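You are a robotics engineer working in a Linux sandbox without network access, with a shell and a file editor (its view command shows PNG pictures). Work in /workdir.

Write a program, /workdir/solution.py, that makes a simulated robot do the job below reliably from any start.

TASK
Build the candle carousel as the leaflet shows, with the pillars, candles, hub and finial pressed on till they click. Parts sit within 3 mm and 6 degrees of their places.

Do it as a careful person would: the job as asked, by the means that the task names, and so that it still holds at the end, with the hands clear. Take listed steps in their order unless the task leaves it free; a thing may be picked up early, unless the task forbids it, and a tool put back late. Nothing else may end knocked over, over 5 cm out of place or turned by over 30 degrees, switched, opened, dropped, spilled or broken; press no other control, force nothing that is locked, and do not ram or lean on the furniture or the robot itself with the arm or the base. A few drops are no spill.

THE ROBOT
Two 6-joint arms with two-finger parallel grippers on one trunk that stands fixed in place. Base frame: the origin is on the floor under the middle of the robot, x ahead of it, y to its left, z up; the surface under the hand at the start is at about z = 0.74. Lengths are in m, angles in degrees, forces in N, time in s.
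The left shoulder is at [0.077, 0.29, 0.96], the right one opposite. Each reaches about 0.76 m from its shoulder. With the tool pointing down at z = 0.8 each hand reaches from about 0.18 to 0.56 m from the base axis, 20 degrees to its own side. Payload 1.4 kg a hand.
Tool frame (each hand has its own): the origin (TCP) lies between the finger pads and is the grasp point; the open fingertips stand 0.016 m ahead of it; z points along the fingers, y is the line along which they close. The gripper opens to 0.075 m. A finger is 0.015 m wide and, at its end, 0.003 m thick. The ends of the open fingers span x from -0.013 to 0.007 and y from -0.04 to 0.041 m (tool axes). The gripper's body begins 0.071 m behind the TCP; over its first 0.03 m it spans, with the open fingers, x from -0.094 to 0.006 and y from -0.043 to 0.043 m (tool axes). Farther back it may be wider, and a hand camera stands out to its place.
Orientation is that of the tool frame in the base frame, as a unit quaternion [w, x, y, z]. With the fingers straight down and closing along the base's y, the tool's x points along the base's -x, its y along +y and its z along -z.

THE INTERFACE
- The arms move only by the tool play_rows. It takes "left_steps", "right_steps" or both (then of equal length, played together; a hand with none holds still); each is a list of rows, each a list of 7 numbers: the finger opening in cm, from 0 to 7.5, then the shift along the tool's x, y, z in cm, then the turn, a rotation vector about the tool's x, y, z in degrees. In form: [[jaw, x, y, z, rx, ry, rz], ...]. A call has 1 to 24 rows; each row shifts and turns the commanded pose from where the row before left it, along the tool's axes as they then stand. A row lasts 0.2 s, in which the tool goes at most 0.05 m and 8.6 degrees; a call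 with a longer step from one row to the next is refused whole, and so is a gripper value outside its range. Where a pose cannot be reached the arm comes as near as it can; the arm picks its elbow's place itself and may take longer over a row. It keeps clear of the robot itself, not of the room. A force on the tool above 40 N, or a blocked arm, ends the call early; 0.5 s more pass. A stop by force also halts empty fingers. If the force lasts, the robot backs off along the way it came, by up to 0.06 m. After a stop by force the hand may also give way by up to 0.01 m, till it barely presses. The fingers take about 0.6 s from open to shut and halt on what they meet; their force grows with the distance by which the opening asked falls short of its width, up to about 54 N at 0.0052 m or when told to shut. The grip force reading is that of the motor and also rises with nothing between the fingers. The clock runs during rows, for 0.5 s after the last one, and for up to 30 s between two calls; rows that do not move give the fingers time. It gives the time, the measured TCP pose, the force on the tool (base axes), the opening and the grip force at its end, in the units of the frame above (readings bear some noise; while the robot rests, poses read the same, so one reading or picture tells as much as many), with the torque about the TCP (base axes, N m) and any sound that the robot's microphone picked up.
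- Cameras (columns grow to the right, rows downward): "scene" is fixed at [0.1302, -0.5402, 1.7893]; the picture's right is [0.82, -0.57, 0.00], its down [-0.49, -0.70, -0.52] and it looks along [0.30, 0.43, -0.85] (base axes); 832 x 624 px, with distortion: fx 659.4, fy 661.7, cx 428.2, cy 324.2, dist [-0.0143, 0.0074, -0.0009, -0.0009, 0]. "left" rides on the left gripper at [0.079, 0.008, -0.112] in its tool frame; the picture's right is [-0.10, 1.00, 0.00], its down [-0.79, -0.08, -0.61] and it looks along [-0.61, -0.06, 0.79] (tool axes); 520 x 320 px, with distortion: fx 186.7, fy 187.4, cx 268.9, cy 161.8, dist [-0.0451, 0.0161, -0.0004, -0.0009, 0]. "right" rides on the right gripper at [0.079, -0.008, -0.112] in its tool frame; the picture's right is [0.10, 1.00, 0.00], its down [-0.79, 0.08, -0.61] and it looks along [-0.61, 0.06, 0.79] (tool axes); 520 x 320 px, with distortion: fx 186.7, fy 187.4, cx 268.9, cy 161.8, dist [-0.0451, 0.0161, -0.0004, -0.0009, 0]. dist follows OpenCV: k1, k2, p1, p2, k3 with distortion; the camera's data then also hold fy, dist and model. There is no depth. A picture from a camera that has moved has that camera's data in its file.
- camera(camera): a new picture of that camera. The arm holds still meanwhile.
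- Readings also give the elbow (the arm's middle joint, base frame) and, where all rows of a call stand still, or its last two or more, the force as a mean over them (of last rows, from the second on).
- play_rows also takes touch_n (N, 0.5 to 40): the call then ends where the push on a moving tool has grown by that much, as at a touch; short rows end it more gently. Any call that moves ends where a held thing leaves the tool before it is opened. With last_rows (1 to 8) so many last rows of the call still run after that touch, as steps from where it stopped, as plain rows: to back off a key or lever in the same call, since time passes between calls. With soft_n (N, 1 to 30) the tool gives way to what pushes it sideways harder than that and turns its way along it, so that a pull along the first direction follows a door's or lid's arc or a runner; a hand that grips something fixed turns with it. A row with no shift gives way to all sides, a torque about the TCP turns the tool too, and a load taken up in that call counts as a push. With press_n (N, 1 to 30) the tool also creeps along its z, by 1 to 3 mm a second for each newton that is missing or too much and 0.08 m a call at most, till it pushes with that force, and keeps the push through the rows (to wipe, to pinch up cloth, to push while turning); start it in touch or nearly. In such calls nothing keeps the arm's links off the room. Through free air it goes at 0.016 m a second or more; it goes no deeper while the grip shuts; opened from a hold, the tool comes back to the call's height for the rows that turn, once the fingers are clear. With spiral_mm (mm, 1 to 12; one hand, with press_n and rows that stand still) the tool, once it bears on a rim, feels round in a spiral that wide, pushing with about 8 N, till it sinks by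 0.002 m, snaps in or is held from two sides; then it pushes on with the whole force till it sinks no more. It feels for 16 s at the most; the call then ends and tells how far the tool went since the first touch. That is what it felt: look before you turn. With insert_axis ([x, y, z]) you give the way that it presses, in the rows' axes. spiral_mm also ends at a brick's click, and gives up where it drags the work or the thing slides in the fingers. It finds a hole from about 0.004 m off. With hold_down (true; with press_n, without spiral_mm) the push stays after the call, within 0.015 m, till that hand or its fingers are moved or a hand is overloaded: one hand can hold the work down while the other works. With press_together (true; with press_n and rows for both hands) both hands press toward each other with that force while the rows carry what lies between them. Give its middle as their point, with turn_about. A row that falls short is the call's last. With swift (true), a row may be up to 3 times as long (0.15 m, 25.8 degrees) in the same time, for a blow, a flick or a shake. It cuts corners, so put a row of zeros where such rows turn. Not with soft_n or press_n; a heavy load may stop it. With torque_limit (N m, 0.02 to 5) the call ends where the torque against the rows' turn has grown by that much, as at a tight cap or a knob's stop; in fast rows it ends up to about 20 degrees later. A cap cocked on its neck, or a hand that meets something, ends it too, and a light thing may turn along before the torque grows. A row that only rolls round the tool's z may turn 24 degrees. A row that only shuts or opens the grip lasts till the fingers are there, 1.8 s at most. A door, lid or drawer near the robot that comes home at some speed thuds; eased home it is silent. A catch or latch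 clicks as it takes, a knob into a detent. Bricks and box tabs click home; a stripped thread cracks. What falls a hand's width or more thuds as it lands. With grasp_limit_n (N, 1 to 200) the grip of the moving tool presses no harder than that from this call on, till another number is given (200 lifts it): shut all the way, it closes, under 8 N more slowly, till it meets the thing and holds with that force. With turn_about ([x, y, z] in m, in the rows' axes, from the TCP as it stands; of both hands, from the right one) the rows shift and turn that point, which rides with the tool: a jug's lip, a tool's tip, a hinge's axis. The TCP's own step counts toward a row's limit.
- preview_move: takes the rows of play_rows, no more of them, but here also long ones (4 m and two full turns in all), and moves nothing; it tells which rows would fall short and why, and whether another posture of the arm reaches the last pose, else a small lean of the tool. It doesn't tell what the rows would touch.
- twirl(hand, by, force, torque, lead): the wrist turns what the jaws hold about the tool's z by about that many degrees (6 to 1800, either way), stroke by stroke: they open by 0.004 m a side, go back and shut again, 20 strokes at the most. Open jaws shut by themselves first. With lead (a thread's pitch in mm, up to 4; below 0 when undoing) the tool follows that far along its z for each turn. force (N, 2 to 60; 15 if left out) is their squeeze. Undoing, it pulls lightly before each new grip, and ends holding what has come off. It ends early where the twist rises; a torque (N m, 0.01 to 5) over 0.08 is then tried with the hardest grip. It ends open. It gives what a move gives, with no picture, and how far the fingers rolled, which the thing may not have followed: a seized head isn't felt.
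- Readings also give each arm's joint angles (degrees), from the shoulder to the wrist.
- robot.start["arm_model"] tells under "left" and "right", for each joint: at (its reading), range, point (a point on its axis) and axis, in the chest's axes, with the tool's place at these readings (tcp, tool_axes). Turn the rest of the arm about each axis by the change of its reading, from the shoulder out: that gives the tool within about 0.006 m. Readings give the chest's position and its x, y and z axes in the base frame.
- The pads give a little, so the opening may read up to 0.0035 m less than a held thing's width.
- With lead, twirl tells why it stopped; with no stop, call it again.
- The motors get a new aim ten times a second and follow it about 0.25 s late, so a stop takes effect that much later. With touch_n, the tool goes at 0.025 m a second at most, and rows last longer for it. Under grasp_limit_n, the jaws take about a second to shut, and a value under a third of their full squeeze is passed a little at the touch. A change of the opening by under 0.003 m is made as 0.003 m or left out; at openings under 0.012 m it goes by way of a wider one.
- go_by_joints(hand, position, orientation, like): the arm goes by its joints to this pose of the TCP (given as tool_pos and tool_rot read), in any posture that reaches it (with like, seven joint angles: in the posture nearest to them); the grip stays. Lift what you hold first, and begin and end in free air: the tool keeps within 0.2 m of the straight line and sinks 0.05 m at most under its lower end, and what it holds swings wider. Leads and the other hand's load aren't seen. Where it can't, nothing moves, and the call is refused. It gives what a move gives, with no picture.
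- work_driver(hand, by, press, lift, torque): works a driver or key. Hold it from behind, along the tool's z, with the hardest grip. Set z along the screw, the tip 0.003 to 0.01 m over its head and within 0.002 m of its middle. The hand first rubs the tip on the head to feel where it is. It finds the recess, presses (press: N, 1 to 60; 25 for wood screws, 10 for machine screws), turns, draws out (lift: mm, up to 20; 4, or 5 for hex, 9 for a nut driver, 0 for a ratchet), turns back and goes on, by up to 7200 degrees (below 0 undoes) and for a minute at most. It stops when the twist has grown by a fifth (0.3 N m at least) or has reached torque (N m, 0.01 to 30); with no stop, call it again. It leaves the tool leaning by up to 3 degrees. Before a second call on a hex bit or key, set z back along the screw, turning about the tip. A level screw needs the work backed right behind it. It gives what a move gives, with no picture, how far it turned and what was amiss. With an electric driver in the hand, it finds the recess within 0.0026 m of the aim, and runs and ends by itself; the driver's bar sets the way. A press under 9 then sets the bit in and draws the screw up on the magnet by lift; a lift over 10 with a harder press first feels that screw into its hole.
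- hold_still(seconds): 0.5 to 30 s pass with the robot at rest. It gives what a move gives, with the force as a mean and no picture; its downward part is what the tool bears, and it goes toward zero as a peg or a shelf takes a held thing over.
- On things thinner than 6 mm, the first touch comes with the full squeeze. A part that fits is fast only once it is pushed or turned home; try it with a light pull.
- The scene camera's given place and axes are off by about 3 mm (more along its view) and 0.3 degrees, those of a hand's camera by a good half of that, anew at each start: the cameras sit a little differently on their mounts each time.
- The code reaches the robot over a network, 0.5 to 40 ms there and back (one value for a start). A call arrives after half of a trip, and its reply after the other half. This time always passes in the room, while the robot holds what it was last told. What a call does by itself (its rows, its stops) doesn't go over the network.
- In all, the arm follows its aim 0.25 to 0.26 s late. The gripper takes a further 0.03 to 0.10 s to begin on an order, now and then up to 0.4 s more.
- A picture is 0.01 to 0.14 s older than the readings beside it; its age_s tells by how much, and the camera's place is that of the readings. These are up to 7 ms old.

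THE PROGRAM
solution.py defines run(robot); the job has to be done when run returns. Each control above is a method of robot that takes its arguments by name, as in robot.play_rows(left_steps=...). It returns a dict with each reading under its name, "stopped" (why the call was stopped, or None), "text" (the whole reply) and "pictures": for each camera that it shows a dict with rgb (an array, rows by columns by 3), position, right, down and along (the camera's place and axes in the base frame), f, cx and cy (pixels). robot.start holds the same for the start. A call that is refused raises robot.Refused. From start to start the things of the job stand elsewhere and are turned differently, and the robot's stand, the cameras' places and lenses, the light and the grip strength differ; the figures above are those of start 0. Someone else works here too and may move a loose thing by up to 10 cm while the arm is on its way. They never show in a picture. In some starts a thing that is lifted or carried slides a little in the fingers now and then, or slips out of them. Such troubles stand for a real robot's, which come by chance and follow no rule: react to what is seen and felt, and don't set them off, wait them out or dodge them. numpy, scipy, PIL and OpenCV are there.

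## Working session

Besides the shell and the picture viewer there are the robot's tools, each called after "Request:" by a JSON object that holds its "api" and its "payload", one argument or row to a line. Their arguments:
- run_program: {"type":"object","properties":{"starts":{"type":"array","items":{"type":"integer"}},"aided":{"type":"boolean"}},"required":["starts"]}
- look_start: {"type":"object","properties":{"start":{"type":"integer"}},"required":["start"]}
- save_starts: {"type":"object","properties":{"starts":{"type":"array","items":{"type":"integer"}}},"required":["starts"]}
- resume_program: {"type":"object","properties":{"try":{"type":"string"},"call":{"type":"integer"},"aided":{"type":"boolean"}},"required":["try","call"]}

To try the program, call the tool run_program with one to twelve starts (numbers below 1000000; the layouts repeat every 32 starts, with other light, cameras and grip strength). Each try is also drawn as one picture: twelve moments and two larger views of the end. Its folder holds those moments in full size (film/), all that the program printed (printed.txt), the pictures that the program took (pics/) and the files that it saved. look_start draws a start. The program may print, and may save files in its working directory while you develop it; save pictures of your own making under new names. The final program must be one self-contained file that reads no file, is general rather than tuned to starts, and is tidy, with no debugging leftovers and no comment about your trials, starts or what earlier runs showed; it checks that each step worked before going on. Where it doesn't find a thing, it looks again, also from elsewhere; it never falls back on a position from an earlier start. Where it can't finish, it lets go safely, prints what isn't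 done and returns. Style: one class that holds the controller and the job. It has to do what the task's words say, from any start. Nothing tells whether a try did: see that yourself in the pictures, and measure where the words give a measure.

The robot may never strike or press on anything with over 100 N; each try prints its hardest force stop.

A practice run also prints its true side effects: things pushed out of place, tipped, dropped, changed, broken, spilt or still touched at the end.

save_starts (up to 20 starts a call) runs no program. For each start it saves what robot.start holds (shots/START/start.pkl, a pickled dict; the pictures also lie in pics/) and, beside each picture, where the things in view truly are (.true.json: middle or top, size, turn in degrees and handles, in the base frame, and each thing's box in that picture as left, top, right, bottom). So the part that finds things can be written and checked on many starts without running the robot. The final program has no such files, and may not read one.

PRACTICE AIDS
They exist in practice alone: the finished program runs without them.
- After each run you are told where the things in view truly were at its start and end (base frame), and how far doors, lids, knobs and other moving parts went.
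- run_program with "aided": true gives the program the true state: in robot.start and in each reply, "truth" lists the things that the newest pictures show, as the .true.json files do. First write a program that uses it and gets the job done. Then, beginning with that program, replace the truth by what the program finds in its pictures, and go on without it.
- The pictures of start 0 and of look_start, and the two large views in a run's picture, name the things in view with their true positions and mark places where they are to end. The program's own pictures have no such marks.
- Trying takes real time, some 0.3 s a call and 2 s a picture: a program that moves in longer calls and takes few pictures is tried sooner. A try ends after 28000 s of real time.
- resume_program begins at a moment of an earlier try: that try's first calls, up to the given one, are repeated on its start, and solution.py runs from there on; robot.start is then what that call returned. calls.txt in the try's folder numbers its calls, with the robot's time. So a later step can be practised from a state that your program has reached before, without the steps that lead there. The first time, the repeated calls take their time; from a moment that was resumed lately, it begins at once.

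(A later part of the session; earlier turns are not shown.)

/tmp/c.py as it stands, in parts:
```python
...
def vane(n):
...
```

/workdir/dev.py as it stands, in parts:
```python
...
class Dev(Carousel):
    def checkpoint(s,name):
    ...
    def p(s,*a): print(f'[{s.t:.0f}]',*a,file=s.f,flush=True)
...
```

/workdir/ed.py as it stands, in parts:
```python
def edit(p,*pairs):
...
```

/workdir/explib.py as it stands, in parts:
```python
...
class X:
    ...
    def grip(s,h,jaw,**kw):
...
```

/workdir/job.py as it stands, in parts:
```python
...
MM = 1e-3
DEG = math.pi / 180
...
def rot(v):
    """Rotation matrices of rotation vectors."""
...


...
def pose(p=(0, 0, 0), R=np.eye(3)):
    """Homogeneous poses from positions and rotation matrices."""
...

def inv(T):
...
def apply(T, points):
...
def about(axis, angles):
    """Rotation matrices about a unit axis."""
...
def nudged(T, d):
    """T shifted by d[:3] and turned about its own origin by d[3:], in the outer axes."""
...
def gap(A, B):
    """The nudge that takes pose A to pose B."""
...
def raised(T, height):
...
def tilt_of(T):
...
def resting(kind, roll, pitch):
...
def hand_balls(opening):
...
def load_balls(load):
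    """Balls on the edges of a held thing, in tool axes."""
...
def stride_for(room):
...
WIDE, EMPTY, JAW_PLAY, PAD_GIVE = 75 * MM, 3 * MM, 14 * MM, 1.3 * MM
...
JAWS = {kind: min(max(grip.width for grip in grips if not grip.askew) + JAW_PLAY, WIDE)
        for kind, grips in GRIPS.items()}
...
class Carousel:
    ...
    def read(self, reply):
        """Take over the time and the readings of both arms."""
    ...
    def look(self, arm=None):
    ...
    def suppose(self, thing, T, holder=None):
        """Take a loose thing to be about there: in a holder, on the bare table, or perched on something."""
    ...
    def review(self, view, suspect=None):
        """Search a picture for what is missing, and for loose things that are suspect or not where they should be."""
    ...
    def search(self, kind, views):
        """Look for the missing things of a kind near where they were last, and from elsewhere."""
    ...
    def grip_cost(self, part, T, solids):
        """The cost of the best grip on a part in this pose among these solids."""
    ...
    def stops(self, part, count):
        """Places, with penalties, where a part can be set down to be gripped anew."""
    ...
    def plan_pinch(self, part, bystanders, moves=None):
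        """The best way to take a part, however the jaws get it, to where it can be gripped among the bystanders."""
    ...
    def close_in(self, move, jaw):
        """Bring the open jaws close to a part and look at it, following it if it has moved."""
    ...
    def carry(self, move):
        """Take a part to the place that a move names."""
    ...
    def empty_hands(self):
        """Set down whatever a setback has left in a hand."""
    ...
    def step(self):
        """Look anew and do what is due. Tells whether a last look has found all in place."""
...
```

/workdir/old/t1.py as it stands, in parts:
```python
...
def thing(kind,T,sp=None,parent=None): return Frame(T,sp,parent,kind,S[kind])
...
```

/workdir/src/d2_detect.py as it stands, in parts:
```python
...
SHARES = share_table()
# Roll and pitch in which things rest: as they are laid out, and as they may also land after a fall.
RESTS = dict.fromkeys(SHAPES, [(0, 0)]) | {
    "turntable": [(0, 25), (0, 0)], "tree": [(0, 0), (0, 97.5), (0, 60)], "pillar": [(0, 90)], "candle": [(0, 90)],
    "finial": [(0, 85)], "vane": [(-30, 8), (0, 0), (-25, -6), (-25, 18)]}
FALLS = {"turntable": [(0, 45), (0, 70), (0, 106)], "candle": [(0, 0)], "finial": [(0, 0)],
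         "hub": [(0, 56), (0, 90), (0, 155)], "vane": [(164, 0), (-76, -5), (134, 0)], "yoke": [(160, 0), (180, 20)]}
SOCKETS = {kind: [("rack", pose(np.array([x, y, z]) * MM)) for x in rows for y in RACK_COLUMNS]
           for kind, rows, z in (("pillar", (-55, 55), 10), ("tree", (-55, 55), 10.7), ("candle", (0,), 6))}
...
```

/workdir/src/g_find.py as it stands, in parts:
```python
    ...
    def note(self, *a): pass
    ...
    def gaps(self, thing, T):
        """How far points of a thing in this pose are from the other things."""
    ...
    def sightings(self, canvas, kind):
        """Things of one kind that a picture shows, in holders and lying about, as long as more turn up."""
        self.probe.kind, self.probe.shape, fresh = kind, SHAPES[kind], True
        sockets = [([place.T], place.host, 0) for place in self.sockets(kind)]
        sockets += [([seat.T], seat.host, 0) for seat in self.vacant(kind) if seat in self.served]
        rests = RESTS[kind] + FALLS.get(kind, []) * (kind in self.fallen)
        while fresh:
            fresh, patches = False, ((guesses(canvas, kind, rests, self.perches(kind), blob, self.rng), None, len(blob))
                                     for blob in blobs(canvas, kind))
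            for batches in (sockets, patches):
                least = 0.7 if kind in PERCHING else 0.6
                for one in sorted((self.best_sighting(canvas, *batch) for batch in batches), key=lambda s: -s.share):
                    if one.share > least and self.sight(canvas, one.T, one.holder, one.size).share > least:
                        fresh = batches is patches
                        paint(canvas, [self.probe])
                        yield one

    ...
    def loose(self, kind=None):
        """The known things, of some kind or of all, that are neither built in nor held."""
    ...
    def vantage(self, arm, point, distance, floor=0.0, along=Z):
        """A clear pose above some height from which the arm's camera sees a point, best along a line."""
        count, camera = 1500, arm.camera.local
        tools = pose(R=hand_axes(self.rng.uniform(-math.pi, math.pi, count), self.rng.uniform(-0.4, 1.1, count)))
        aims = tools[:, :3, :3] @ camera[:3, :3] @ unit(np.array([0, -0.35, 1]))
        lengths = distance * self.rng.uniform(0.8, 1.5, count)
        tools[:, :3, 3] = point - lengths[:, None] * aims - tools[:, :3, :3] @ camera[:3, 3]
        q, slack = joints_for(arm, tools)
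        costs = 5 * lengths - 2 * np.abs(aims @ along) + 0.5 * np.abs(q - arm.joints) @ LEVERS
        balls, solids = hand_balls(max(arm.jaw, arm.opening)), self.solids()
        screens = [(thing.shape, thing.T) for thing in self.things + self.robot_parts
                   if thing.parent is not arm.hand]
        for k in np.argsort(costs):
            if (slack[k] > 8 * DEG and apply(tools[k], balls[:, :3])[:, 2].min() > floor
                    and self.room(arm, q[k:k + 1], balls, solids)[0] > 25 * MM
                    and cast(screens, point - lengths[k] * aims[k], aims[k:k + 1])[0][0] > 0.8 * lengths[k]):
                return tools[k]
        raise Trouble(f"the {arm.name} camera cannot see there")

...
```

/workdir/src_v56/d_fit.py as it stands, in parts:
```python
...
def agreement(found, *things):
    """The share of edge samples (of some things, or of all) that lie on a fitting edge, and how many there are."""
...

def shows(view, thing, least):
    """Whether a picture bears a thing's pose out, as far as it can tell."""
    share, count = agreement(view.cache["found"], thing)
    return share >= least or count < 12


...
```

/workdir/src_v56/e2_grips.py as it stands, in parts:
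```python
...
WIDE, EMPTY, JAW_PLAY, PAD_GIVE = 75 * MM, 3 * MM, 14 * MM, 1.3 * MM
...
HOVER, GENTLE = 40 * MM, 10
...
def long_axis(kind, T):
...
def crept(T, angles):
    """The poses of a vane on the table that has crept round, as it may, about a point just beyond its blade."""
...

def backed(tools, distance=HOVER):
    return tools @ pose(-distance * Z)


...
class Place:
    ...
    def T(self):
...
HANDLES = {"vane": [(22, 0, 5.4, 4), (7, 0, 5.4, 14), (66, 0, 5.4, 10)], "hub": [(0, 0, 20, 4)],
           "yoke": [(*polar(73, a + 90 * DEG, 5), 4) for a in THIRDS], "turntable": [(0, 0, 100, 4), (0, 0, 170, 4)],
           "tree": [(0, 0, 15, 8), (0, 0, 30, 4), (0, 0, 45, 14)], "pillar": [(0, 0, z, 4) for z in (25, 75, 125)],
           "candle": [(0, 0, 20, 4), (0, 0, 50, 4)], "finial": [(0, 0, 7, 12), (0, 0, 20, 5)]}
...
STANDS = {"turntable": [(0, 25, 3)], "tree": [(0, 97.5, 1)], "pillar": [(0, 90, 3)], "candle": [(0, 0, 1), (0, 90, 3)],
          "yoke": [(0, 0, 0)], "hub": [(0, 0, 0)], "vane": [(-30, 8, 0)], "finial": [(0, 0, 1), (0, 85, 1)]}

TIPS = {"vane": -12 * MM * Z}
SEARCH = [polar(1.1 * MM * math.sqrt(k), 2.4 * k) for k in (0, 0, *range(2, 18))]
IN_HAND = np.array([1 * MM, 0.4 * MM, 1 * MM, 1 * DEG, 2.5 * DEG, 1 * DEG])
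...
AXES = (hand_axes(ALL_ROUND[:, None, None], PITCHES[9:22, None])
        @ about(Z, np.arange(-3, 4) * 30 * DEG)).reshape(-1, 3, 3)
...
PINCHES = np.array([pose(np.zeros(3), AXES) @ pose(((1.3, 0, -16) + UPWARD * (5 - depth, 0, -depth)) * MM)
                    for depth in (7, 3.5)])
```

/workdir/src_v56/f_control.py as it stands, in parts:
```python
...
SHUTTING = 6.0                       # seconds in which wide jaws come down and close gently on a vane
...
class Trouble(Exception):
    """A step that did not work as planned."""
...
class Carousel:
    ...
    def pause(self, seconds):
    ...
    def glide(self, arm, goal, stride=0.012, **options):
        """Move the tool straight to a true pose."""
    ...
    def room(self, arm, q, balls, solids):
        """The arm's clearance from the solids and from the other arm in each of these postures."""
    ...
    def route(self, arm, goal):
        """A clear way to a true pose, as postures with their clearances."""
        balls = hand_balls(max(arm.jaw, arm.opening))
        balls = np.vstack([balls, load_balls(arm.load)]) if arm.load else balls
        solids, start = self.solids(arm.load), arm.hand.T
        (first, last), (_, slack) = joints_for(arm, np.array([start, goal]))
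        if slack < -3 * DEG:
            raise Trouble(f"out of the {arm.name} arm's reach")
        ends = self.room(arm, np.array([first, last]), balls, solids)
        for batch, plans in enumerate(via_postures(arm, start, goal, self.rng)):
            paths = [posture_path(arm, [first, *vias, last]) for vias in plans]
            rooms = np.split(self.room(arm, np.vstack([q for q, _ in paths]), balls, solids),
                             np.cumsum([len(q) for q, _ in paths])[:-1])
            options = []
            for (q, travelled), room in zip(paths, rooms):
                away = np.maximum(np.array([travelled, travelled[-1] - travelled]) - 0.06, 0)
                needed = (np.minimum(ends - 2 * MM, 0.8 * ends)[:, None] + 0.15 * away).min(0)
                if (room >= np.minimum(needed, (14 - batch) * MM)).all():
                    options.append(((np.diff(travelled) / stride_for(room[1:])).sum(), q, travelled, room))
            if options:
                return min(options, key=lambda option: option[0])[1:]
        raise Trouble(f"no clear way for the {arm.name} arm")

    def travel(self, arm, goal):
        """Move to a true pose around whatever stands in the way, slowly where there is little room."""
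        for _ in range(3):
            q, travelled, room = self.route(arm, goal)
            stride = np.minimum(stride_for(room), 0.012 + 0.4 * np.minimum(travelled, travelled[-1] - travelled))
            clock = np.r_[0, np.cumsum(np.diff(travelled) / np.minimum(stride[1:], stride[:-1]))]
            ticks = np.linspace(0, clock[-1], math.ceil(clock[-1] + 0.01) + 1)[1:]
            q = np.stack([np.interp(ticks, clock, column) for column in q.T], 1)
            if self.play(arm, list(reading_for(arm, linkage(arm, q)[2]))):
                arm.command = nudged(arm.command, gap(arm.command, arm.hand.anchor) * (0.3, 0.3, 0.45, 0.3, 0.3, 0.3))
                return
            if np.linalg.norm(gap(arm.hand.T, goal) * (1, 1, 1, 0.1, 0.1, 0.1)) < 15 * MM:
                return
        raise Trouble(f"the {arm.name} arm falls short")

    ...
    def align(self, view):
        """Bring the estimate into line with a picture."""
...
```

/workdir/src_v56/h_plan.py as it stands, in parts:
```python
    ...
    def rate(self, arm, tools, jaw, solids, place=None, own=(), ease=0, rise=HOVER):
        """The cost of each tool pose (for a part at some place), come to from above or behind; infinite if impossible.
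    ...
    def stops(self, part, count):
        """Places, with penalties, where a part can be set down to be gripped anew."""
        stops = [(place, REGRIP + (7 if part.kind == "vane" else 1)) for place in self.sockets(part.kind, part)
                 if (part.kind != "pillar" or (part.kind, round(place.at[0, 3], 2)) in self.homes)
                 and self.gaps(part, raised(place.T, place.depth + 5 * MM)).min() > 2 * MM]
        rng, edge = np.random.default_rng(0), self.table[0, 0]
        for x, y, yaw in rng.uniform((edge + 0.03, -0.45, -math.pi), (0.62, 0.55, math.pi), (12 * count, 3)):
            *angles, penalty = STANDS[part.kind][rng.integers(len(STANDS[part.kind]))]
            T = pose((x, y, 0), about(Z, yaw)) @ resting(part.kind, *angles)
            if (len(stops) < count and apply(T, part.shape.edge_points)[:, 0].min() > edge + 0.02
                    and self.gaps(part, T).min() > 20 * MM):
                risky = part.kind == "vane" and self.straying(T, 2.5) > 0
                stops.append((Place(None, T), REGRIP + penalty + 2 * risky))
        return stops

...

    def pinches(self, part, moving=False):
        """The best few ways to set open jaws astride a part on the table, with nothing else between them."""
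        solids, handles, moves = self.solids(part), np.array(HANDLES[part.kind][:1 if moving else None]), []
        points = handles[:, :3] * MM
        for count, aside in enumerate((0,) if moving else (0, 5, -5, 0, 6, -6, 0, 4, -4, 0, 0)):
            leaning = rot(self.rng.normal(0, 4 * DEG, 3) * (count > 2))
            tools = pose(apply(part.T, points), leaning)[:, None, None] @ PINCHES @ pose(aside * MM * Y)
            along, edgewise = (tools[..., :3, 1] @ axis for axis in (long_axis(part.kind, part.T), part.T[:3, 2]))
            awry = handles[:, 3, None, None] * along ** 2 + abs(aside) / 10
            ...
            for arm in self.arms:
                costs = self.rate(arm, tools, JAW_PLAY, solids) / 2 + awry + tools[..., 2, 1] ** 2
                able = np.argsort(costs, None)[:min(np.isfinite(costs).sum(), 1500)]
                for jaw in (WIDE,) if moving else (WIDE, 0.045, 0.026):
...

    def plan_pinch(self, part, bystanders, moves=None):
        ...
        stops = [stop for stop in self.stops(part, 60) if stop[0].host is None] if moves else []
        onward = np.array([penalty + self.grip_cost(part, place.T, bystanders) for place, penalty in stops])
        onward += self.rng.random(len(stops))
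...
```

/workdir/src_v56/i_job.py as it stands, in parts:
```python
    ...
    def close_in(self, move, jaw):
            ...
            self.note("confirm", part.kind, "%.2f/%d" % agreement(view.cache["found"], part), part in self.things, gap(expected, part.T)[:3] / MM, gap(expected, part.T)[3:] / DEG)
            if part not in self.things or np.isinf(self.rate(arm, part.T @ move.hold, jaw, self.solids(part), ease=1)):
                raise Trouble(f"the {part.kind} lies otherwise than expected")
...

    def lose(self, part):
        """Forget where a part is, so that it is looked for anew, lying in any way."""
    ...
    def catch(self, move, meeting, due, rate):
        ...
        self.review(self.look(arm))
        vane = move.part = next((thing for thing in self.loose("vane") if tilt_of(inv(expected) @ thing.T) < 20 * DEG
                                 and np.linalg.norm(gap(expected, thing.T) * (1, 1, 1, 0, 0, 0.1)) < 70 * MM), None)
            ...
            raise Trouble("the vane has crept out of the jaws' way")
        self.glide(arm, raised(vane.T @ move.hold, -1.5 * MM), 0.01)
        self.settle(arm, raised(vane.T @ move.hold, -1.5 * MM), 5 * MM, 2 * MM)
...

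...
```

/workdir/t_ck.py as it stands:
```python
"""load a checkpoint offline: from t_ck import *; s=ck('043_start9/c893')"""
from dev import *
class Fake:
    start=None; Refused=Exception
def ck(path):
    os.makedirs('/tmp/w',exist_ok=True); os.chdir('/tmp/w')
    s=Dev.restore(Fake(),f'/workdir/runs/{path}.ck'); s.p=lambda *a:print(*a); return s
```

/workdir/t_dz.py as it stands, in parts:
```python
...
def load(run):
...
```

View /workdir/v/m.png

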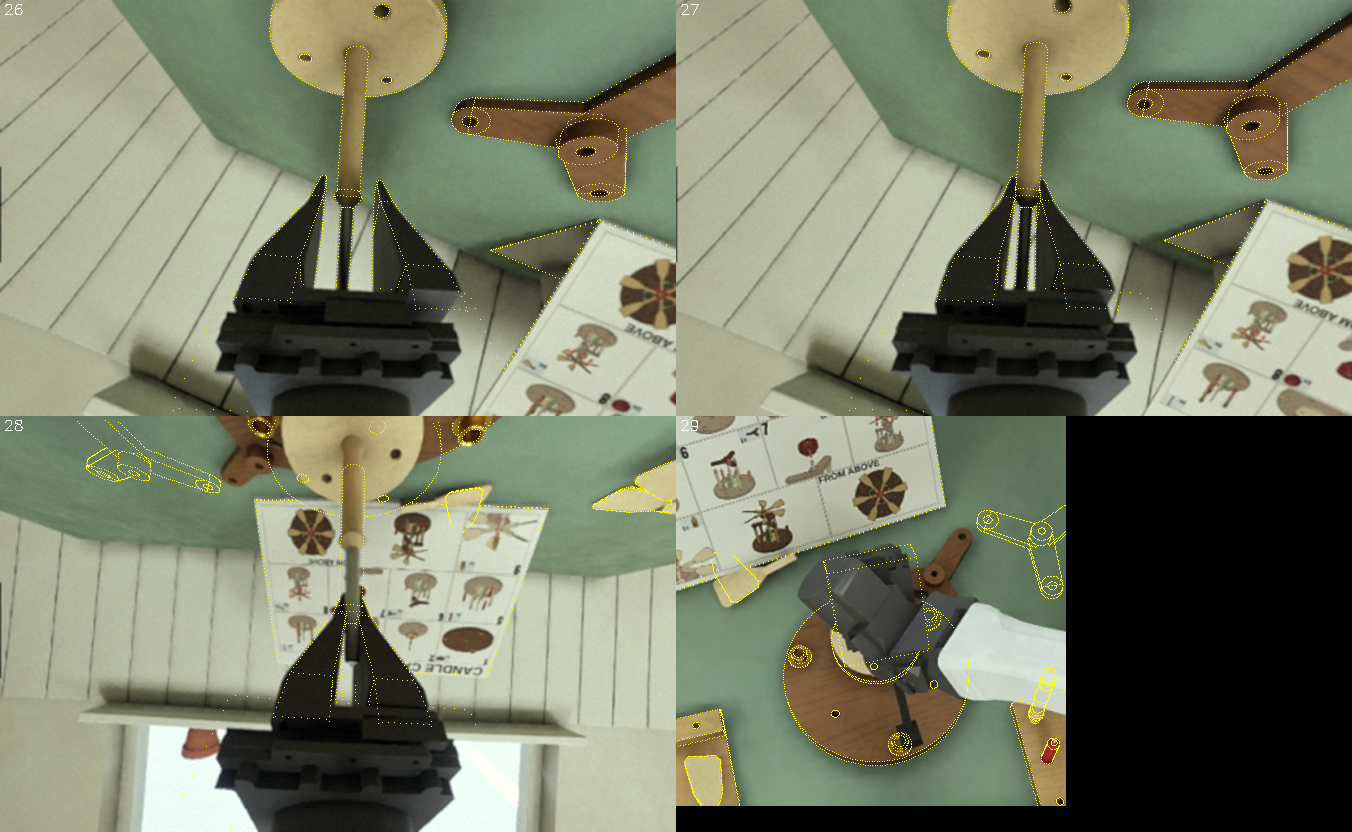

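```bash
cd /workdir; python3 - <<'E'
import glob,re,collections
for f in sorted(glob.glob('runs/05*/log.txt')):
    L=open(f).read().split('\n')
    for i,l in enumerate(L):
        m=re.search(r'confirm (\w+) ([\d.]+)/(\d+) (\w+)',l)
        if m and float(m.group(2))<0.5 and m.group(4)=='True' and f[5:8]+f[14:-8] not in('05027','05269'):
            sight=[x for x in L[i-5:i] if 'SIGHT '+m.group(1) in x and x[:6]==l[:6]]
            nxt=next((x for x in L[i+1:i+25] if 'TROUBLE' in x or 'confirm' in x or 'RELEASED' in x or 'MOVE' in x),'')
            print(f[5:-8],l[:7],m.group(1),m.group(2),m.group(3),'SIGHT '+sight[-1].split()[3] if sight else 'no sight','->',' '.join(nxt.split()[1:9])[:50])
E
```

```text
050_start0 [1126]  vane 0.00 107 SIGHT 1.11 -> TROUBLE the vane lies otherwise than expected
050_start0 [1170]  vane 0.00 111 no sight -> TROUBLE the jaws missed the vane
050_start0 [1199]  vane 0.06 132 no sight -> TROUBLE the jaws missed the vane
050_start0 [1233]  vane 0.01 115 SIGHT 1.22 -> confirm vane 0.16/81 True [ 6.9 -13. 0.7]
050_start0 [1236]  vane 0.16 81 SIGHT 1.27 -> RELEASED vane 0.79/114 [-2.8 3.7 2.1] tilt 1.5
050_start1 [82]    vane 0.03 189 SIGHT 1.11 -> confirm vane 0.34/196 True [-6.4 -6.5 1.9] [
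050_start1 [84]    vane 0.34 196 SIGHT 1.22 -> RELEASED vane 0.30/128 [ 5. -3.6 -1.3] tilt
050_start1 [140]   vane 0.00 146 SIGHT 1.19 -> confirm vane 0.97/177 True [0. 0.2 0.3] [
050_start1 [1147]  vane 0.10 86 no sight -> RELEASED vane 0.85/110 [2.4 0.8 1.2] tilt 1.0
050_start19 [1379]  vane 0.03 130 no sight -> TROUBLE the jaws missed the vane
050_start26 [78]    vane 0.00 96 SIGHT 1.11 -> confirm vane 0.93/121 True [-0. 0. 0.] [
050_start28 [893]   vane 0.49 176 no sight -> RELEASED vane 0.97/158 [0.4 0.1 1. ] tilt
050_start29 [219]   tree 0.40 70 SIGHT 0.75 -> RELEASED tree 0.77/71 [ 0. -0.1 2.2] tilt
050_start29 [449]   candle 0.45 38 no sight -> 
050_start29 [1282]  vane 0.06 84 SIGHT 0.96 -> confirm vane 0.13/63 True [12.5 8. -0.5] [
050_start29 [1285]  vane 0.13 63 SIGHT 0.92 -> RELEASED vane 0.88/63 [ 0.5 0.2 -0. ]
050_start30 [1325]  candle 0.41 40 no sight -> RELEASED candle 0.59/50 [-0. -0. -2.4] tilt 0.2
050_start30 [1358]  candle 0.31 46 no sight -> RELEASED candle 0.56/50 [-0. 0. -1.5] tilt 0.1
052_start66 [116]   turntable 0.07 244 SIGHT 0.93 -> confirm turntable 0.90/265 True [-0.2 -0. 0.1] [
052_start67 [1138]  vane 0.03 149 SIGHT 1.13 -> confirm vane 0.81/147 True [-0.1 0. 0.1] [
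052_start68 [125]   vane 0.15 64 SIGHT 1.08 -> TROUBLE the vane lies otherwise than expected
052_start68 [1218]  vane 0.31 90 SIGHT 1.16 -> RELEASED vane 0.85/95 [-5.1 0.4 -0.5] tilt 0.4
052_start68 [1282]  vane 0.24 85 SIGHT 1.06 -> RELEASED vane 0.86/90 [-2.8 3.1 1.4] tilt 0.5
052_start70 [363]   tree 0.39 71 no sight -> RELEASED tree 0.56/76 [-0. 0.1 -0.1] tilt 0.4
052_start73 [86]    turntable 0.07 147 no sight -> TROUBLE the jaws missed the turntable
052_start73 [1052]  vane 0.38 74 SIGHT 1.11 -> TROUBLE the vane lies otherwise than expected
052_start73 [1144]  vane 0.21 107 SIGHT 0.99 -> TROUBLE the vane lies otherwise than expected
053_start21 [224]   tree 0.27 51 no sight -> RELEASED tree 0.56/67 [-0.1 -0.1 -1.2] tilt 0.9
053_start21 [270]   tree 0.07 20 no sight -> TROUBLE the jaws missed the tree
053_start21 [291]   tree 0.49 9 no sight -> RELEASED tree 0.13/102 [ 0.2 -2.6 -1. ]
053_start21 [453]   tree 0.00 0 no sight -> TROUBLE the jaws missed the tree
053_start21 [483]   tree 0.11 12 no sight -> TROUBLE the jaws missed the tree
053_start25 [1177]  vane 0.07 65 SIGHT 0.76 -> TROUBLE the vane lies otherwise than expected
053_start30 [1395]  vane 0.27 37 SIGHT 1.21 -> confirm vane 0.99/70 True [-0.3 0.4 0.4] [-0.2
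053_start41 [1103]  vane 0.16 114 SIGHT 1.16 -> TROUBLE the jaws do not seem to hold
053_start69 [384]   pillar 0.38 77 no sight -> RELEASED pillar 0.87/127 [0. 0.1 1. ] tilt
053_start69 [1008]  vane 0.00 98 SIGHT 1.07 -> TROUBLE the vane lies otherwise than expected
053_start73 [1216]  vane 0.40 71 no sight -> RELEASED vane 0.77/40 [0.5 0.1 0.7] tilt 2.2
053_start80 [137]   vane 0.04 77 SIGHT 0.95 -> confirm vane 0.15/74 True [ 4.5 -16. 0.2]
053_start80 [140]   vane 0.15 74 SIGHT 1.18 -> TROUBLE the jaws do not seem to hold
053_start80 [860]   vane 0.06 32 SIGHT 0.92 -> confirm vane 0.74/39 True [-2.8 -0.4 0.5] [-1.1
053_start85 [226]   tree 0.34 48 no sight -> RELEASED tree 0.80/56 [0. 0.1 0.6] tilt 0.1
053_start85 [274]   tree 0.26 18 no sight -> RELEASED tree 0.78/89 [-0.1 0.9 1.1] tilt 0.5
053_start85 [362]   tree 0.00 0 no sight -> RELEASED tree 0.93/76 [-0.2 -4.6 3.4] tilt 1.9
053_start89 [185]   vane 0.05 75 SIGHT 0.78 -> TROUBLE the vane lies otherwise than expected
053_start89 [359]   vane 0.07 75 SIGHT 0.91 -> TROUBLE the vane lies otherwise than expected
053_start89 [377]   vane 0.13 49 SIGHT 0.87 -> TROUBLE the vane lies otherwise than expected
053_start89 [991]   vane 0.00 95 no sight -> TROUBLE the jaws missed the vane
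053_start89 [1100]  vane 0.02 117 SIGHT 1.20 -> confirm vane 0.95/120 True [ 0.4 -0.7 -0.4]
053_start91 [90]    vane 0.01 118 SIGHT 1.12 -> confirm vane 0.07/102 True [ 6.5 -18.9 -2.
053_start91 [94]    vane 0.07 102 SIGHT 1.28 -> RELEASED vane 0.01/52 [0.1 3.5 0.1] tilt 1.4
053_start91 [148]   vane 0.05 86 SIGHT 1.11 -> confirm vane 0.15/69 True [ 4.6 -14.8 -1.6]
053_start91 [151]   vane 0.15 69 SIGHT 1.26 -> TROUBLE the jaws do not seem to hold
053_start91 [674]   candle 0.43 25 no sight -> RELEASED candle 0.82/68 [-0. -0. 1.4] tilt 0.0
057_start101 [102]   turntable 0.02 251 SIGHT 0.85 -> RELEASED turntable 0.30/224 [-9.2 1.1 -4.3] tilt 3
```

```bash
cd /workdir; export OMP_NUM_THREADS=1; grep -n "def shows" -B8 -A6 src/d_fit.py; python3 - <<'E'
from ed import edit
edit('f_control.py',
("""        balls = hand_balls(max(arm.jaw, arm.opening))
        balls = np.vstack([balls, load_balls(arm.load)]) if arm.load else balls
""","""        balls = np.vstack([hand_balls(arm.opening), load_balls(arm.load)]) if arm.load else hand_balls(arm.jaw)
"""),
("""                    options.append(((np.diff(travelled) / stride_for(room[1:])).sum(), q, travelled, room))
""","""                    tight = max((np.minimum(needed, 28 * MM) - room).max(), 0) / MM
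                    options.append(((np.diff(travelled) / stride_for(room[1:])).sum() + 2 * tight, q, travelled, room))
"""),
("""                arm.command = nudged(arm.command, gap(arm.command, arm.hand.anchor) * (0.3, 0.3, 0.45, 0.3, 0.3, 0.3))
                return
""","""                lag = gap(arm.command, arm.hand.anchor)
                if np.linalg.norm(lag[:3]) > 25 * MM:
                    self.glide(arm, raised(arm.hand.T, HOVER), firm=True)
                    raise Trouble(f"the {arm.name} arm has met something")
                arm.command = nudged(arm.command, lag * (0.3, 0.3, 0.45, 0.3, 0.3, 0.3))
                return
"""))
edit('g_find.py',
("hand_balls(max(arm.jaw, arm.opening)), self.solids()","hand_balls(arm.jaw), self.solids()"),
("""        rests = RESTS[kind] + FALLS.get(kind, []) * (kind in self.fallen)
""","""        rests = RESTS[kind] + FALLS.get(kind, []) * (kind in self.fallen)
        rests += OVERTURNS.get(kind, []) * (kind in self.fallen and canvas.view.camera is not self.scene)
"""))
edit('d2_detect.py',
(("# Roll and pitch in which things rest","RESTS = "),"# Roll and pitch in which things rest: as laid out, after a fall, and upside down, which only shows from close by.\n"),
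(("FALLS = ","SOCKETS = "),"""FALLS = {"turntable": [(0, 45), (0, 70), (0, 106)], "candle": [(0, 0)], "finial": [(0, 0)], "vane": [(-76, -5)],
         "hub": [(0, 56), (0, 90), (0, 155)], "yoke": [(160, 0), (180, 20)]}
OVERTURNS = {"vane": [(164, 0), (134, 0)]}
"""))
edit('e2_grips.py',
("""def backed(tools""",'''def overturned(part):
    return part.kind == "vane" and part.T[2, 2] < -0.3


def backed(tools'''),
("""
TIPS = {""","""# Stood on its blade like this, an overturned vane topples right side up.
TOPPLING = [(-15, pitch, pitch / 15) for pitch in (45, 55, 65, 75)]

TIPS = {"""))
edit('h_plan.py',
("""        for x, y, yaw in rng.uniform((edge + 0.03, -0.45, -math.pi), (0.62, 0.55, math.pi), (12 * count, 3)):
            *angles, penalty = STANDS[part.kind][rng.integers(len(STANDS[part.kind]))]
""","""        stands, margin = (TOPPLING, 80 * MM) if overturned(part) else (STANDS[part.kind], 20 * MM)
        for x, y, yaw in rng.uniform((edge + 0.03, -0.45, -math.pi), (0.62, 0.55, math.pi), (12 * count, 3)):
            *angles, penalty = stands[rng.integers(len(stands))]
"""),
("""[:, 0].min() > edge + 0.02
                    and self.gaps(part, T).min() > 20 * MM):""","""[:, 0].min() > edge + margin
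                    and self.gaps(part, T).min() > margin):"""),
(("    def pinches(","                costs = self.rate(arm, tools, JAW_PLAY"),'''    def pinches(self, part, moving=False, poised=None):
        """The best few ways to set open jaws astride a part on the table, with nothing else between them.

        If an arm is poised over the part, only ways for which its hand hardly has to turn.
        """
        solids, handles, moves = self.solids(part), np.array(HANDLES[part.kind][:1 if moving else None]), []
        points = handles[:, :3] * MM
        ways = PINCHES[:, np.linalg.norm(AXES - poised.hand.T[:3, :3], axis=(1, 2)) < 0.7] if poised else PINCHES
        for count, aside in enumerate((0,) if moving else (0, 5, -5, 0, 6, -6, 0, 4, -4, 0, 0)):
            leaning = rot(self.rng.normal(0, 4 * DEG, 3) * (count > 2))
            tools = pose(apply(part.T, points), leaning)[:, None, None] @ ways @ pose(aside * MM * Y)
            along, edgewise = (tools[..., :3, 1] @ axis for axis in (long_axis(part.kind, part.T), part.T[:3, 2]))
            awry = handles[:, 3, None, None] * along ** 2 + abs(aside) / 10
            awry[:, 1] += 1.5 + 8 * edgewise[:, 1] ** 2 * (part.kind == "vane") * (handles[:, :1] < 40)
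            awry += 8 * overturned(part) * (1 - tools[..., :3, 2] @ part.T[:3, 0])
            for arm in [poised] if poised else self.arms:
'''))
edit('i_job.py',
("""            if part not in self.things or np.isinf(""","""            if part in self.loose() and belies(view, part) and belies(self.align(view), part):
                self.lose(part)
            if part not in self.things or np.isinf("""),
(("        vane = move.part = next(","        self.glide(arm, raised(vane.T @ move.hold, -1.5 * MM), 0.01)"),'''        vane = next((thing for thing in self.loose("vane") if tilt_of(inv(expected) @ thing.T) < 20 * DEG
                     and np.linalg.norm(gap(expected, thing.T) * (1, 1, 1, 0, 0, 0.1)) < 70 * MM), None)
        if vane is None:
            raise Trouble("the creeping vane is not where it was heading")
        self.pause(0.5)
        self.note("caught up", gap(expected, vane.T)[:3] / MM, vane.T[:3, 3] / MM, "lead %.1f" % (self.time - seen + SHUTTING))
        vane.anchor = crept(vane.anchor, rate * (self.time - seen + SHUTTING))
        move = min(self.pinches(vane, True, arm), default=None)
        if move is None:
            raise Trouble("the vane has crept out of the jaws' way")
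        self.note("repinch %.1f" % move.cost, gap(arm.hand.T, vane.T @ move.hold)[3:] / DEG)
'''))
edit('d_fit.py',("def shows(",'''def belies(view, thing):
    """Whether a picture ought to show a thing's edges but does not."""
    share, count = agreement(view.cache["found"], thing)
    return count >= 20 and share < 0.2


def shows('''))
E
python3 build.py; python3 finalize.py | tail -5
```

```text
125-
126-def agreement(found, *things):
127-    """The share of edge samples (of some things, or of all) that lie on a fitting edge, and how many there are."""
128-    hits = [o.trust * (np.abs(o.offsets) < 1.0) for o in found if not things or o.thing in things]
129-    hits = np.concatenate(hits) if hits else np.zeros(0)
130-    return (float(hits.mean()) if len(hits) else 0.0), len(hits)
131-
132-
133:def shows(view, thing, least):
134-    """Whether a picture bears a thing's pose out, as far as it can tell."""
135-    share, count = agreement(view.cache["found"], thing)
136-    return share >= least or count < 12
137-
138-
139-def best_turn(view, found, degrees):
unused names []
2606 lines; over 120: 0 over 130: 0
```

```bash
cd /workdir; cat > exp_flip.py <<'E'
import sys; sys.path.insert(0,'/workdir')
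import os
os.environ['OMP_NUM_THREADS']=os.environ['OPENBLAS_NUM_THREADS']='1'
from dev import *
import dev,job,traceback
dev.STOPAT=()
class Exp(Dev):
    def refresh(s,vane):
        s.empty_hands(); s.pause(2); s.review(s.look())
        if vane not in s.things: s.search('vane',10)
        s.note('NOW',vane in s.things,vane.T[:3,3]/MM,'z',vane.T[:3,2].round(2).tolist())
    def build(s):
        while not s.surveyed:
            try: s.step()
            except Trouble as t: s.note('TROUBLE',t)
        vane=min((v for v in s.loose('vane') if v.parent is None and v.T[2,3]<0.757),key=lambda v:np.linalg.norm(v.T[:2,3]-(0.42,0.3)))
        real,top=job.overturned,job.TOPPLING
        for k in range(4):
            try:
                job.overturned=lambda p:p.kind=='vane'; job.TOPPLING=[(165,p,p/15) for p in (45,55,65,75)]
                s.note('FLIP UP',k); m=s.plan_pinch(vane,s.solids(vane))
                if m.part is None: s.note('noplan'); continue
                s.carry(m)
            except Trouble as t: s.note('TROUBLE',t)
            finally: job.overturned,job.TOPPLING=real,top
            for j in range(5):
                try:
                    s.refresh(vane); was=overturned(vane); m=s.plan_pinch(vane,s.solids(vane))
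                    if m.part is None: s.note('noplan'); continue
                    if was: s.note('FLIP BACK'); s.carry(m)
                    else:
                        s.close_in(m,WIDE); s.note('close: upright',vane.T[:3,2].round(2).tolist())
                        if not overturned(vane): break
                except Trouble as t: s.note('TROUBLE',t); s.setbacks+=1; s.troubles=0
            s.setbacks=0
def run(robot):
    s=Exp(robot); s.verbose=False; job.print=lambda *a:None
    try: s.run()
    except Exception: s.p(traceback.format_exc()); print(traceback.format_exc()[-400:])
E
cp exp_flip.py solution.py
```

```text
(no output)
```

Request:
{"api": "run_program", "payload": {
  "starts": [2],
  "aided": true
}}

```text
start 2: the program ran to its end; ended at 65 s after 25 calls; force stops 0; side effects: none; picture: runs/058_start2/film.png
truly, at the start (base frame, m): carousel base middle [0.484, 0.085, 0.756], turned -93.0 degrees; turntable middle [0.371, -0.399, 0.83], turned 169.0 degrees; fir tree middle [0.481, -0.083, 0.771], turned -109.0 degrees; fir tree middle [0.296, -0.286, 0.771], turned 3.0 degrees; fir tree middle [0.267, -0.195, 0.771], turned 130.0 degrees; three-armed yoke middle [0.623, -0.345, 0.752], turned -58.0 degrees; vane middle [0.365, 0.554, 0.747], turned -17.0 degrees; vane middle [0.371, 0.385, 0.767], turned -3.0 degrees; vane middle [0.367, 0.31, 0.767], turned -3.0 degrees; vane middle [0.598, 0.54, 0.747], turned 75.0 degrees; vane middle [0.601, 0.296, 0.747], turned -146.0 degrees; vane middle [0.59, 0.387, 0.747], turned -134.0 degrees; pillar middle [0.423, -0.078, 0.825], turned -90.0 degrees; candle middle [0.368, -0.078, 0.783], turned -90.0 degrees; pillar middle [0.423, -0.13, 0.825], turned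 -90.0 degrees; candle middle [0.368, -0.13, 0.783], turned -90.0 degrees
truly, at the end (base frame, m): carousel base middle [0.484, 0.085, 0.756], turned -93.0 degrees; turntable middle [0.371, -0.399, 0.83], turned 169.0 degrees; fir tree middle [0.481, -0.083, 0.771], turned -109.0 degrees; fir tree middle [0.296, -0.286, 0.771], turned 3.0 degrees; fir tree middle [0.267, -0.195, 0.771], turned 130.0 degrees; three-armed yoke middle [0.623, -0.345, 0.752], turned -58.0 degrees; vane middle [0.361, 0.515, 0.747], turned 12.0 degrees; vane middle [0.371, 0.385, 0.767], turned -3.0 degrees; vane middle [0.367, 0.31, 0.767], turned -3.0 degrees; vane middle [0.598, 0.54, 0.747], turned 75.0 degrees; vane middle [0.579, 0.32, 0.747], turned -121.0 degrees; vane middle [0.59, 0.387, 0.747], turned -134.0 degrees; pillar middle [0.423, -0.078, 0.825], turned -90.0 degrees; candle middle [0.368, -0.078, 0.783], turned -90.0 degrees; pillar middle [0.423, -0.13, 0.825], turned -90.0 degrees; candle middle [0.368, -0.13, 0.783], turned -90.0 degrees
```

```bash
cd /workdir; grep "FLIP\|NOW\|TROUBLE\|noplan\|close:\|MOVE\|RELEASED\|heard\|SIGHT vane\|shut" runs/058_start2/log.txt | cut -c1-220 | tail -70
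```

```text
[0]    SIGHT vane 1.22 new [322.6 387.9 764.3] True 
[0]    SIGHT vane 1.13 new [318.6 313.  764.3] True 
[0]    SIGHT vane 1.28 new [644.3 329.1 752.2] False 
[0]    SIGHT vane 1.27 new [629.5 423.6 752. ] False 
[0]    SIGHT vane 1.23 new [316.9 562.1 752.6] False 
[0]    SIGHT vane 1.21 new [589.2 488.9 752.7] False 
[18]    SIGHT vane 1.21 was 0.05 [314.5 503.1 751.2] False [  1.6 -24.1  -1.6]
[18]    SIGHT vane 1.21 was 0.14 [608.1 364.2 750.7] False [-11.9  10.   -1.3]
[64]    FLIP UP 0
[64]    noplan
[64]    FLIP UP 1
[64]    noplan
[64]    FLIP UP 2
[64]    noplan
[64]    FLIP UP 3
[64]    noplan
```

```bash
cd /workdir; export OMP_NUM_THREADS=1; ls runs/058_start2/*.ck; cat > t_x.py <<'E'
from t_ck import *
import job
s=ck('057_start102/'+sys.argv[1])
vane=s.loose('vane')[0]
for roll in (164,134):
  for xy,yaw in (((0.45,0.35),0),((0.4,0.3),90),((0.5,0.3),180),((0.35,0.35),-90),((0.58,0.4),40)):
    s.things=[t for t in s.things if t is vane or t.kind not in('vane','tray')]
    s.suppose(vane,pose((*xy,0),about(Z,yaw*DEG))@resting('vane',roll,0)); vane.parent=None
    t=time.time(); ms=s.pinches(vane); st=[x for x in s.stops(vane,60) if x[0].host is None]
    on=np.array([s.grip_cost(vane,p.T,s.solids(vane)) for p,_ in st])
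    m=s.plan_pinch(vane,s.solids(vane))
    print(roll,xy,yaw,len(ms),ms and (round(ms[0].cost,1),ms[0].hold[:3,2].round(2).tolist(),ms[0].grip.becomes.hold[:3,2].round(2).tolist(),ms[0].grip.point/MM),len(st),np.isfinite(on).sum(),[int(np.isfinite(s.rate(x.arm,np.array([p.T for p,_ in st])@x.grip.becomes.hold,JAWS['vane'],s.solids(vane),ease=1)).sum()) for x in ms],'plan %.1f'%m.cost,'%.1fs'%(time.time()-t))
E
python3 t_x.py $(ls runs/057_start102/*.ck | sed 's/.*\///; s/.ck//' | sort -V | sed -n 2p)
```

```text
164 (0.45, 0.35) 0 12 (np.float64(5.5), [0.74, -0.16, 0.65], [0.74, -0.15, 0.65], array([66. ,  0. ,  5.4])) 60 59 [1, 1, 0, 5, 5, 5, 5, 0, 0, 0, 5, 5] plan 15.5 43.1s
164 (0.4, 0.3) 90 12 (np.float64(5.9), [0.66, -0.15, 0.73], [0.66, -0.22, 0.72], array([66. ,  0. ,  5.4])) 60 59 [0, 0, 0, 0, 0, 0, 0, 0, 0, 0, 3, 0] plan 18.0 53.3s
164 (0.5, 0.3) 180 12 (np.float64(9.6), [0.17, -0.27, 0.95], [0.17, -0.27, 0.95], array([66. ,  0. ,  5.4])) 60 59 [0, 0, 0, 0, 0, 0, 0, 0, 0, 0, 0, 0] plan inf 52.6s
164 (0.35, 0.35) -90 12 (np.float64(6.6), [0.66, -0.23, 0.71], [0.66, -0.2, 0.72], array([66. ,  0. ,  5.4])) 60 59 [0, 0, 0, 0, 0, 0, 0, 4, 1, 0, 0, 0] plan 18.8 64.6s
164 (0.58, 0.4) 40 12 (np.float64(5.3), [0.74, -0.08, 0.67], [0.75, -0.16, 0.64], array([66. ,  0. ,  5.4])) 60 59 [1, 1, 1, 5, 1, 0, 1, 5, 1, 0, 0, 5] plan 16.7 21.0s
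134 (0.45, 0.35) 0 12 (np.float64(5.3), [0.73, -0.44, 0.52], [0.73, -0.47, 0.49], array([66. ,  0. ,  5.4])) 60 59 [1, 0, 0, 0, 1, 1, 0, 0, 0, 0, 0, 0] plan inf 38.3s
134 (0.4, 0.3) 90 12 (np.float64(5.7), [0.64, -0.55, 0.53], [0.64, -0.55, 0.53], array([66. ,  0. ,  5.4])) 60 59 [0, 0, 0, 0, 0, 0, 0, 0, 0, 0, 0, 0] plan inf 60.2s
134 (0.5, 0.3) 180 12 (np.float64(9.3), [0.17, -0.71, 0.68], [0.17, -0.71, 0.68], array([66. ,  0. ,  5.4])) 60 59 [0, 0, 0, 0, 0, 0, 0, 0, 0, 0, 0, 0] plan inf 57.6s
134 (0.35, 0.35) -90 12 (np.float64(6.4), [0.63, -0.56, 0.53], [0.63, -0.54, 0.55], array([66. ,  0. ,  5.4])) 60 59 [0, 0, 0, 0, 0, 1, 0, 0, 0, 0, 0, 0] plan 19.5 66.5s
134 (0.58, 0.4) 40 12 (np.float64(4.9), [0.72, -0.54, 0.44], [0.72, -0.49, 0.49], array([66. ,  0. ,  5.4])) 60 59 [0, 0, 0, 0, 0, 0, 0, 0, 0, 0, 0, 0] plan 18.5 16.9sls: cannot access 'runs/058_start2/*.ck': No such file or directory
```

```bash
cd /workdir; export OMP_NUM_THREADS=1; python3 - <<'E'
import glob,pickle,os,numpy as np
n=0
for d in sorted(glob.glob('runs/04[5-9]*')+glob.glob('runs/05*')):
    fs=sorted(glob.glob(d+'/looks/*.pkl'))
    if len(fs)<100: continue
    n+=1; hits=[]
    for f in fs[::4]:
        try: t=pickle.load(open(f,'rb'))['things']
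        except Exception: continue
        if any(k=='vane' and T[2,2]<-0.3 and T[2,3]<0.79 for k,T in t): hits.append(int(f[-7:-4]))
    L=open(d+'/log.txt').read()
    slips=[l.split('the ')[1].split()[0] for l in L.split('\n') if 'TROUBLE' in l and 'slipped' in l]
    if hits or slips: print(d,len(fs),hits[:3],hits[-1:],len(hits),slips,open(d+'/printed.txt').read()[:40].replace('\n',' '))
print(n)
E
```

```text
runs/049_start25 205 [38, 186, 190] [206] 7 ['turntable', 'vane'] HALT ('TROUBLE', Trouble('something keep
runs/050_start19 243 [218] [218] 1 [] Not done: 3 not heard to click real 1826
runs/050_start27 275 [150, 154, 174] [274] 21 [] HALT ('TROUBLE', Trouble('something keep
runs/050_start31 211 [] [] 0 ['yoke'] All parts are built in. real 1441s robot
runs/052_start78 208 [] [] 0 ['yoke'] All parts are built in. real 1760s robot
runs/053_start41 241 [234] [234] 1 [] Not done: 1 x vane not built in, 1 x fin
runs/053_start73 233 [178, 190] [190] 2 ['vane'] Not done: 1 x vane not built in, 1 x fin
runs/053_start89 236 [194, 222] [222] 2 [] Not done: 1 x vane not built in, 1 x fin
46
```

```bash
cd /workdir; export OMP_NUM_THREADS=1; python3 - <<'E'
from ed import edit
edit('e2_grips.py',("TOPPLING = [(-15, pitch, pitch / 15) for pitch in (45, 55, 65, 75)]","TOPPLING = [(-15, pitch, pitch / 15) for pitch in (62, 72, 82)]"))
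edit('h_plan.py',("""        solids, handles, moves = self.solids(part), np.array(HANDLES[part.kind][:1 if moving else None]), []
        points = handles[:, :3] * MM
""","""        handles = np.array(HANDLES[part.kind][:1 if moving or overturned(part) else None])
        solids, points, moves = self.solids(part), handles[:, :3] * MM, []
"""))
E
python3 build.py; sed -i 's/; on=np.array.*//; s/    on=np.array.*/    on=np.zeros(1)/; s/    m=s.plan_pinch(vane,s.solids(vane))/    m=Move()/' t_x.py; python3 t_x.py $(ls runs/057_start102/*.ck | sed 's/.*\///; s/.ck//' | sort -V | sed -n 2p); grep -n "JOINT_RANGE =" -A2 src/*.py
```

```text
164 (0.45, 0.35) 0 12 (np.float64(5.9), [0.74, -0.16, 0.65], [0.74, -0.15, 0.65], array([22. ,  0. ,  5.4])) 60 1 [6, 6, 5, 6, 5, 5, 6, 5, 5, 5, 6, 5] plan inf 7.0s
164 (0.4, 0.3) 90 12 (np.float64(6.8), [0.64, -0.21, 0.74], [0.64, -0.21, 0.74], array([22. ,  0. ,  5.4])) 60 1 [5, 5, 5, 5, 5, 5, 5, 5, 4, 5, 5, 5] plan inf 8.5s
164 (0.5, 0.3) 180 12 (np.float64(10.7), [0.17, -0.27, 0.95], [0.17, -0.27, 0.95], array([22. ,  0. ,  5.4])) 60 1 [0, 0, 0, 0, 0, 0, 0, 0, 0, 0, 0, 0] plan inf 7.7s
164 (0.35, 0.35) -90 12 (np.float64(7.2), [0.62, -0.37, 0.69], [0.64, -0.21, 0.74], array([22. ,  0. ,  5.4])) 60 1 [5, 5, 5, 10, 5, 5, 5, 10, 5, 5, 3, 10] plan inf 9.2s
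164 (0.58, 0.4) 40 12 (np.float64(6.1), [0.75, -0.18, 0.64], [0.75, -0.2, 0.63], array([22. ,  0. ,  5.4])) 60 1 [6, 6, 5, 7, 6, 5, 6, 6, 5, 5, 7, 7] plan inf 3.6s
134 (0.45, 0.35) 0 12 (np.float64(9.1), [0.75, -0.51, 0.42], [0.75, -0.46, 0.47], array([22. ,  0. ,  5.4])) 60 1 [9, 9, 9, 5, 5, 9, 4, 5, 5, 6, 7, 4] plan inf 6.7s
134 (0.4, 0.3) 90 12 (np.float64(9.6), [0.66, -0.45, 0.61], [0.67, -0.53, 0.52], array([22. ,  0. ,  5.4])) 60 1 [5, 4, 4, 5, 4, 5, 6, 5, 4, 4, 6, 4] plan inf 9.3s
134 (0.5, 0.3) 180 12 (np.float64(13.8), [0.16, -0.57, 0.8], [0.24, -0.69, 0.68], array([22. ,  0. ,  5.4])) 60 1 [0, 0, 0, 0, 0, 0, 0, 0, 0, 0, 0, 0] plan inf 8.1s
134 (0.35, 0.35) -90 12 (np.float64(10.0), [0.7, -0.62, 0.36], [0.72, -0.46, 0.53], array([22. ,  0. ,  5.4])) 60 1 [5, 6, 4, 4, 6, 4, 4, 6, 4, 4, 4, 12] plan inf 9.1s
134 (0.58, 0.4) 40 12 (np.float64(9.0), [0.72, -0.42, 0.55], [0.73, -0.5, 0.48], array([22. ,  0. ,  5.4])) 60 1 [8, 6, 5, 8, 8, 6, 8, 6, 6, 6, 5, 4] plan inf 3.8s
src/a2_kinematics.py:9:JOINT_RANGE = np.array([(-110, 110), (-30, 118), (2, 175), (-88, 88), (2, 178), (-118, 118)]) * DEG
src/a2_kinematics.py-10-
src/a2_kinematics.py-11-
```

```bash
cd /workdir; export OMP_NUM_THREADS=1; python3 - <<'E'
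from ed import edit
edit('e2_grips.py',(("# Stood on its blade like this","TIPS = "),"""# Stood on its blade, an overturned vane topples right side up; else it may at least be laid down another way round.
TOPPLING = [(-15, 62, 0), (-15, 72, 0.5), (-15, 82, 1), (164, 0, 3)]

"""))
edit('h_plan.py',("onward = np.array([penalty + self.grip_cost(part, place.T, bystanders) for place, penalty in stops])","onward = np.array([penalty + min(self.grip_cost(part, place.T, bystanders), 20) for place, penalty in stops])"))
E
python3 build.py; sed -i 's/for p in (45,55,65,75)/for p in (62,72,82)/' exp_flip.py; cp exp_flip.py solution.py
```

```text
(no output)
```

Request:
{"api": "run_program", "payload": {
  "starts": [2],
  "aided": true
}}

```text
start 2: the program ran to its end; ended at 62 s after 26 calls; force stops 0; side effects: none; picture: runs/059_start2/film.png
truly, at the start (base frame, m): carousel base middle [0.484, 0.085, 0.756], turned -93.0 degrees; turntable middle [0.371, -0.399, 0.83], turned 169.0 degrees; fir tree middle [0.481, -0.083, 0.771], turned -109.0 degrees; fir tree middle [0.296, -0.286, 0.771], turned 3.0 degrees; fir tree middle [0.267, -0.195, 0.771], turned 130.0 degrees; three-armed yoke middle [0.623, -0.345, 0.752], turned -58.0 degrees; vane middle [0.365, 0.554, 0.747], turned -17.0 degrees; vane middle [0.371, 0.385, 0.767], turned -3.0 degrees; vane middle [0.367, 0.31, 0.767], turned -3.0 degrees; vane middle [0.598, 0.54, 0.747], turned 75.0 degrees; vane middle [0.601, 0.296, 0.747], turned -146.0 degrees; vane middle [0.59, 0.387, 0.747], turned -134.0 degrees; pillar middle [0.423, -0.078, 0.825], turned -90.0 degrees; candle middle [0.368, -0.078, 0.783], turned -90.0 degrees; pillar middle [0.423, -0.13, 0.825],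 turned -90.0 degrees; candle middle [0.368, -0.13, 0.783], turned -90.0 degrees
truly, at the end (base frame, m): carousel base middle [0.484, 0.085, 0.756], turned -93.0 degrees; turntable middle [0.371, -0.399, 0.83], turned 169.0 degrees; fir tree middle [0.481, -0.083, 0.771], turned -109.0 degrees; fir tree middle [0.296, -0.286, 0.771], turned 3.0 degrees; fir tree middle [0.267, -0.195, 0.771], turned 130.0 degrees; three-armed yoke middle [0.623, -0.345, 0.752], turned -58.0 degrees; vane middle [0.361, 0.515, 0.747], turned 12.0 degrees; vane middle [0.371, 0.385, 0.767], turned -3.0 degrees; vane middle [0.367, 0.31, 0.767], turned -3.0 degrees; vane middle [0.598, 0.54, 0.747], turned 75.0 degrees; vane middle [0.579, 0.32, 0.747], turned -121.0 degrees; vane middle [0.59, 0.387, 0.747], turned -134.0 degrees; pillar middle [0.423, -0.078, 0.825], turned -90.0 degrees; candle middle [0.368, -0.078, 0.783], turned -90.0 degrees; pillar middle [0.423, -0.13, 0.825], turned -90.0 degrees; candle middle [0.368, -0.13, 0.783], turned -90.0 degrees
```

```bash
cd /workdir; grep "FLIP\|NOW\|TROUBLE\|noplan\|close:\|MOVE\|RELEASED\|heard\|shut" runs/059_start2/log.txt | cut -c1-200 | tail -70
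```

```text
[62]    FLIP UP 0
[62]    noplan
[62]    FLIP UP 1
[62]    noplan
[62]    FLIP UP 2
[62]    noplan
[62]    FLIP UP 3
[62]    noplan
```

```bash
cd /workdir; export OMP_NUM_THREADS=1; python3 - <<'E'
s=open('exp_flip.py').read()
s=s.replace("        vane=min((v for v in s.loose('vane') if v.parent is None and v.T[2,3]<0.757),key=lambda v:np.linalg.norm(v.T[:2,3]-(0.42,0.3)))\n","        s.checkpoint('x')\n")
s=s.replace("s.note('FLIP UP',k); m=s.plan_pinch(vane,s.solids(vane))","vane=max((v for v in s.loose('vane') if v.parent is None and v.T[2,3]<0.757),key=lambda v:v.T[0,0]+s.rng.normal(0,0.3)); s.note('FLIP UP',k,vane.T[:3,3]/MM,vane.T[:3,0],len(s.pinches(vane))); m=s.plan_pinch(vane,s.solids(vane))")
s=s.replace("for p in (62,72,82)]","for p in (62,72,82)]+[(-30,8,12)]")
open('exp_flip.py','w').write(s)
E
cp exp_flip.py solution.py
```

```text
(no output)
```

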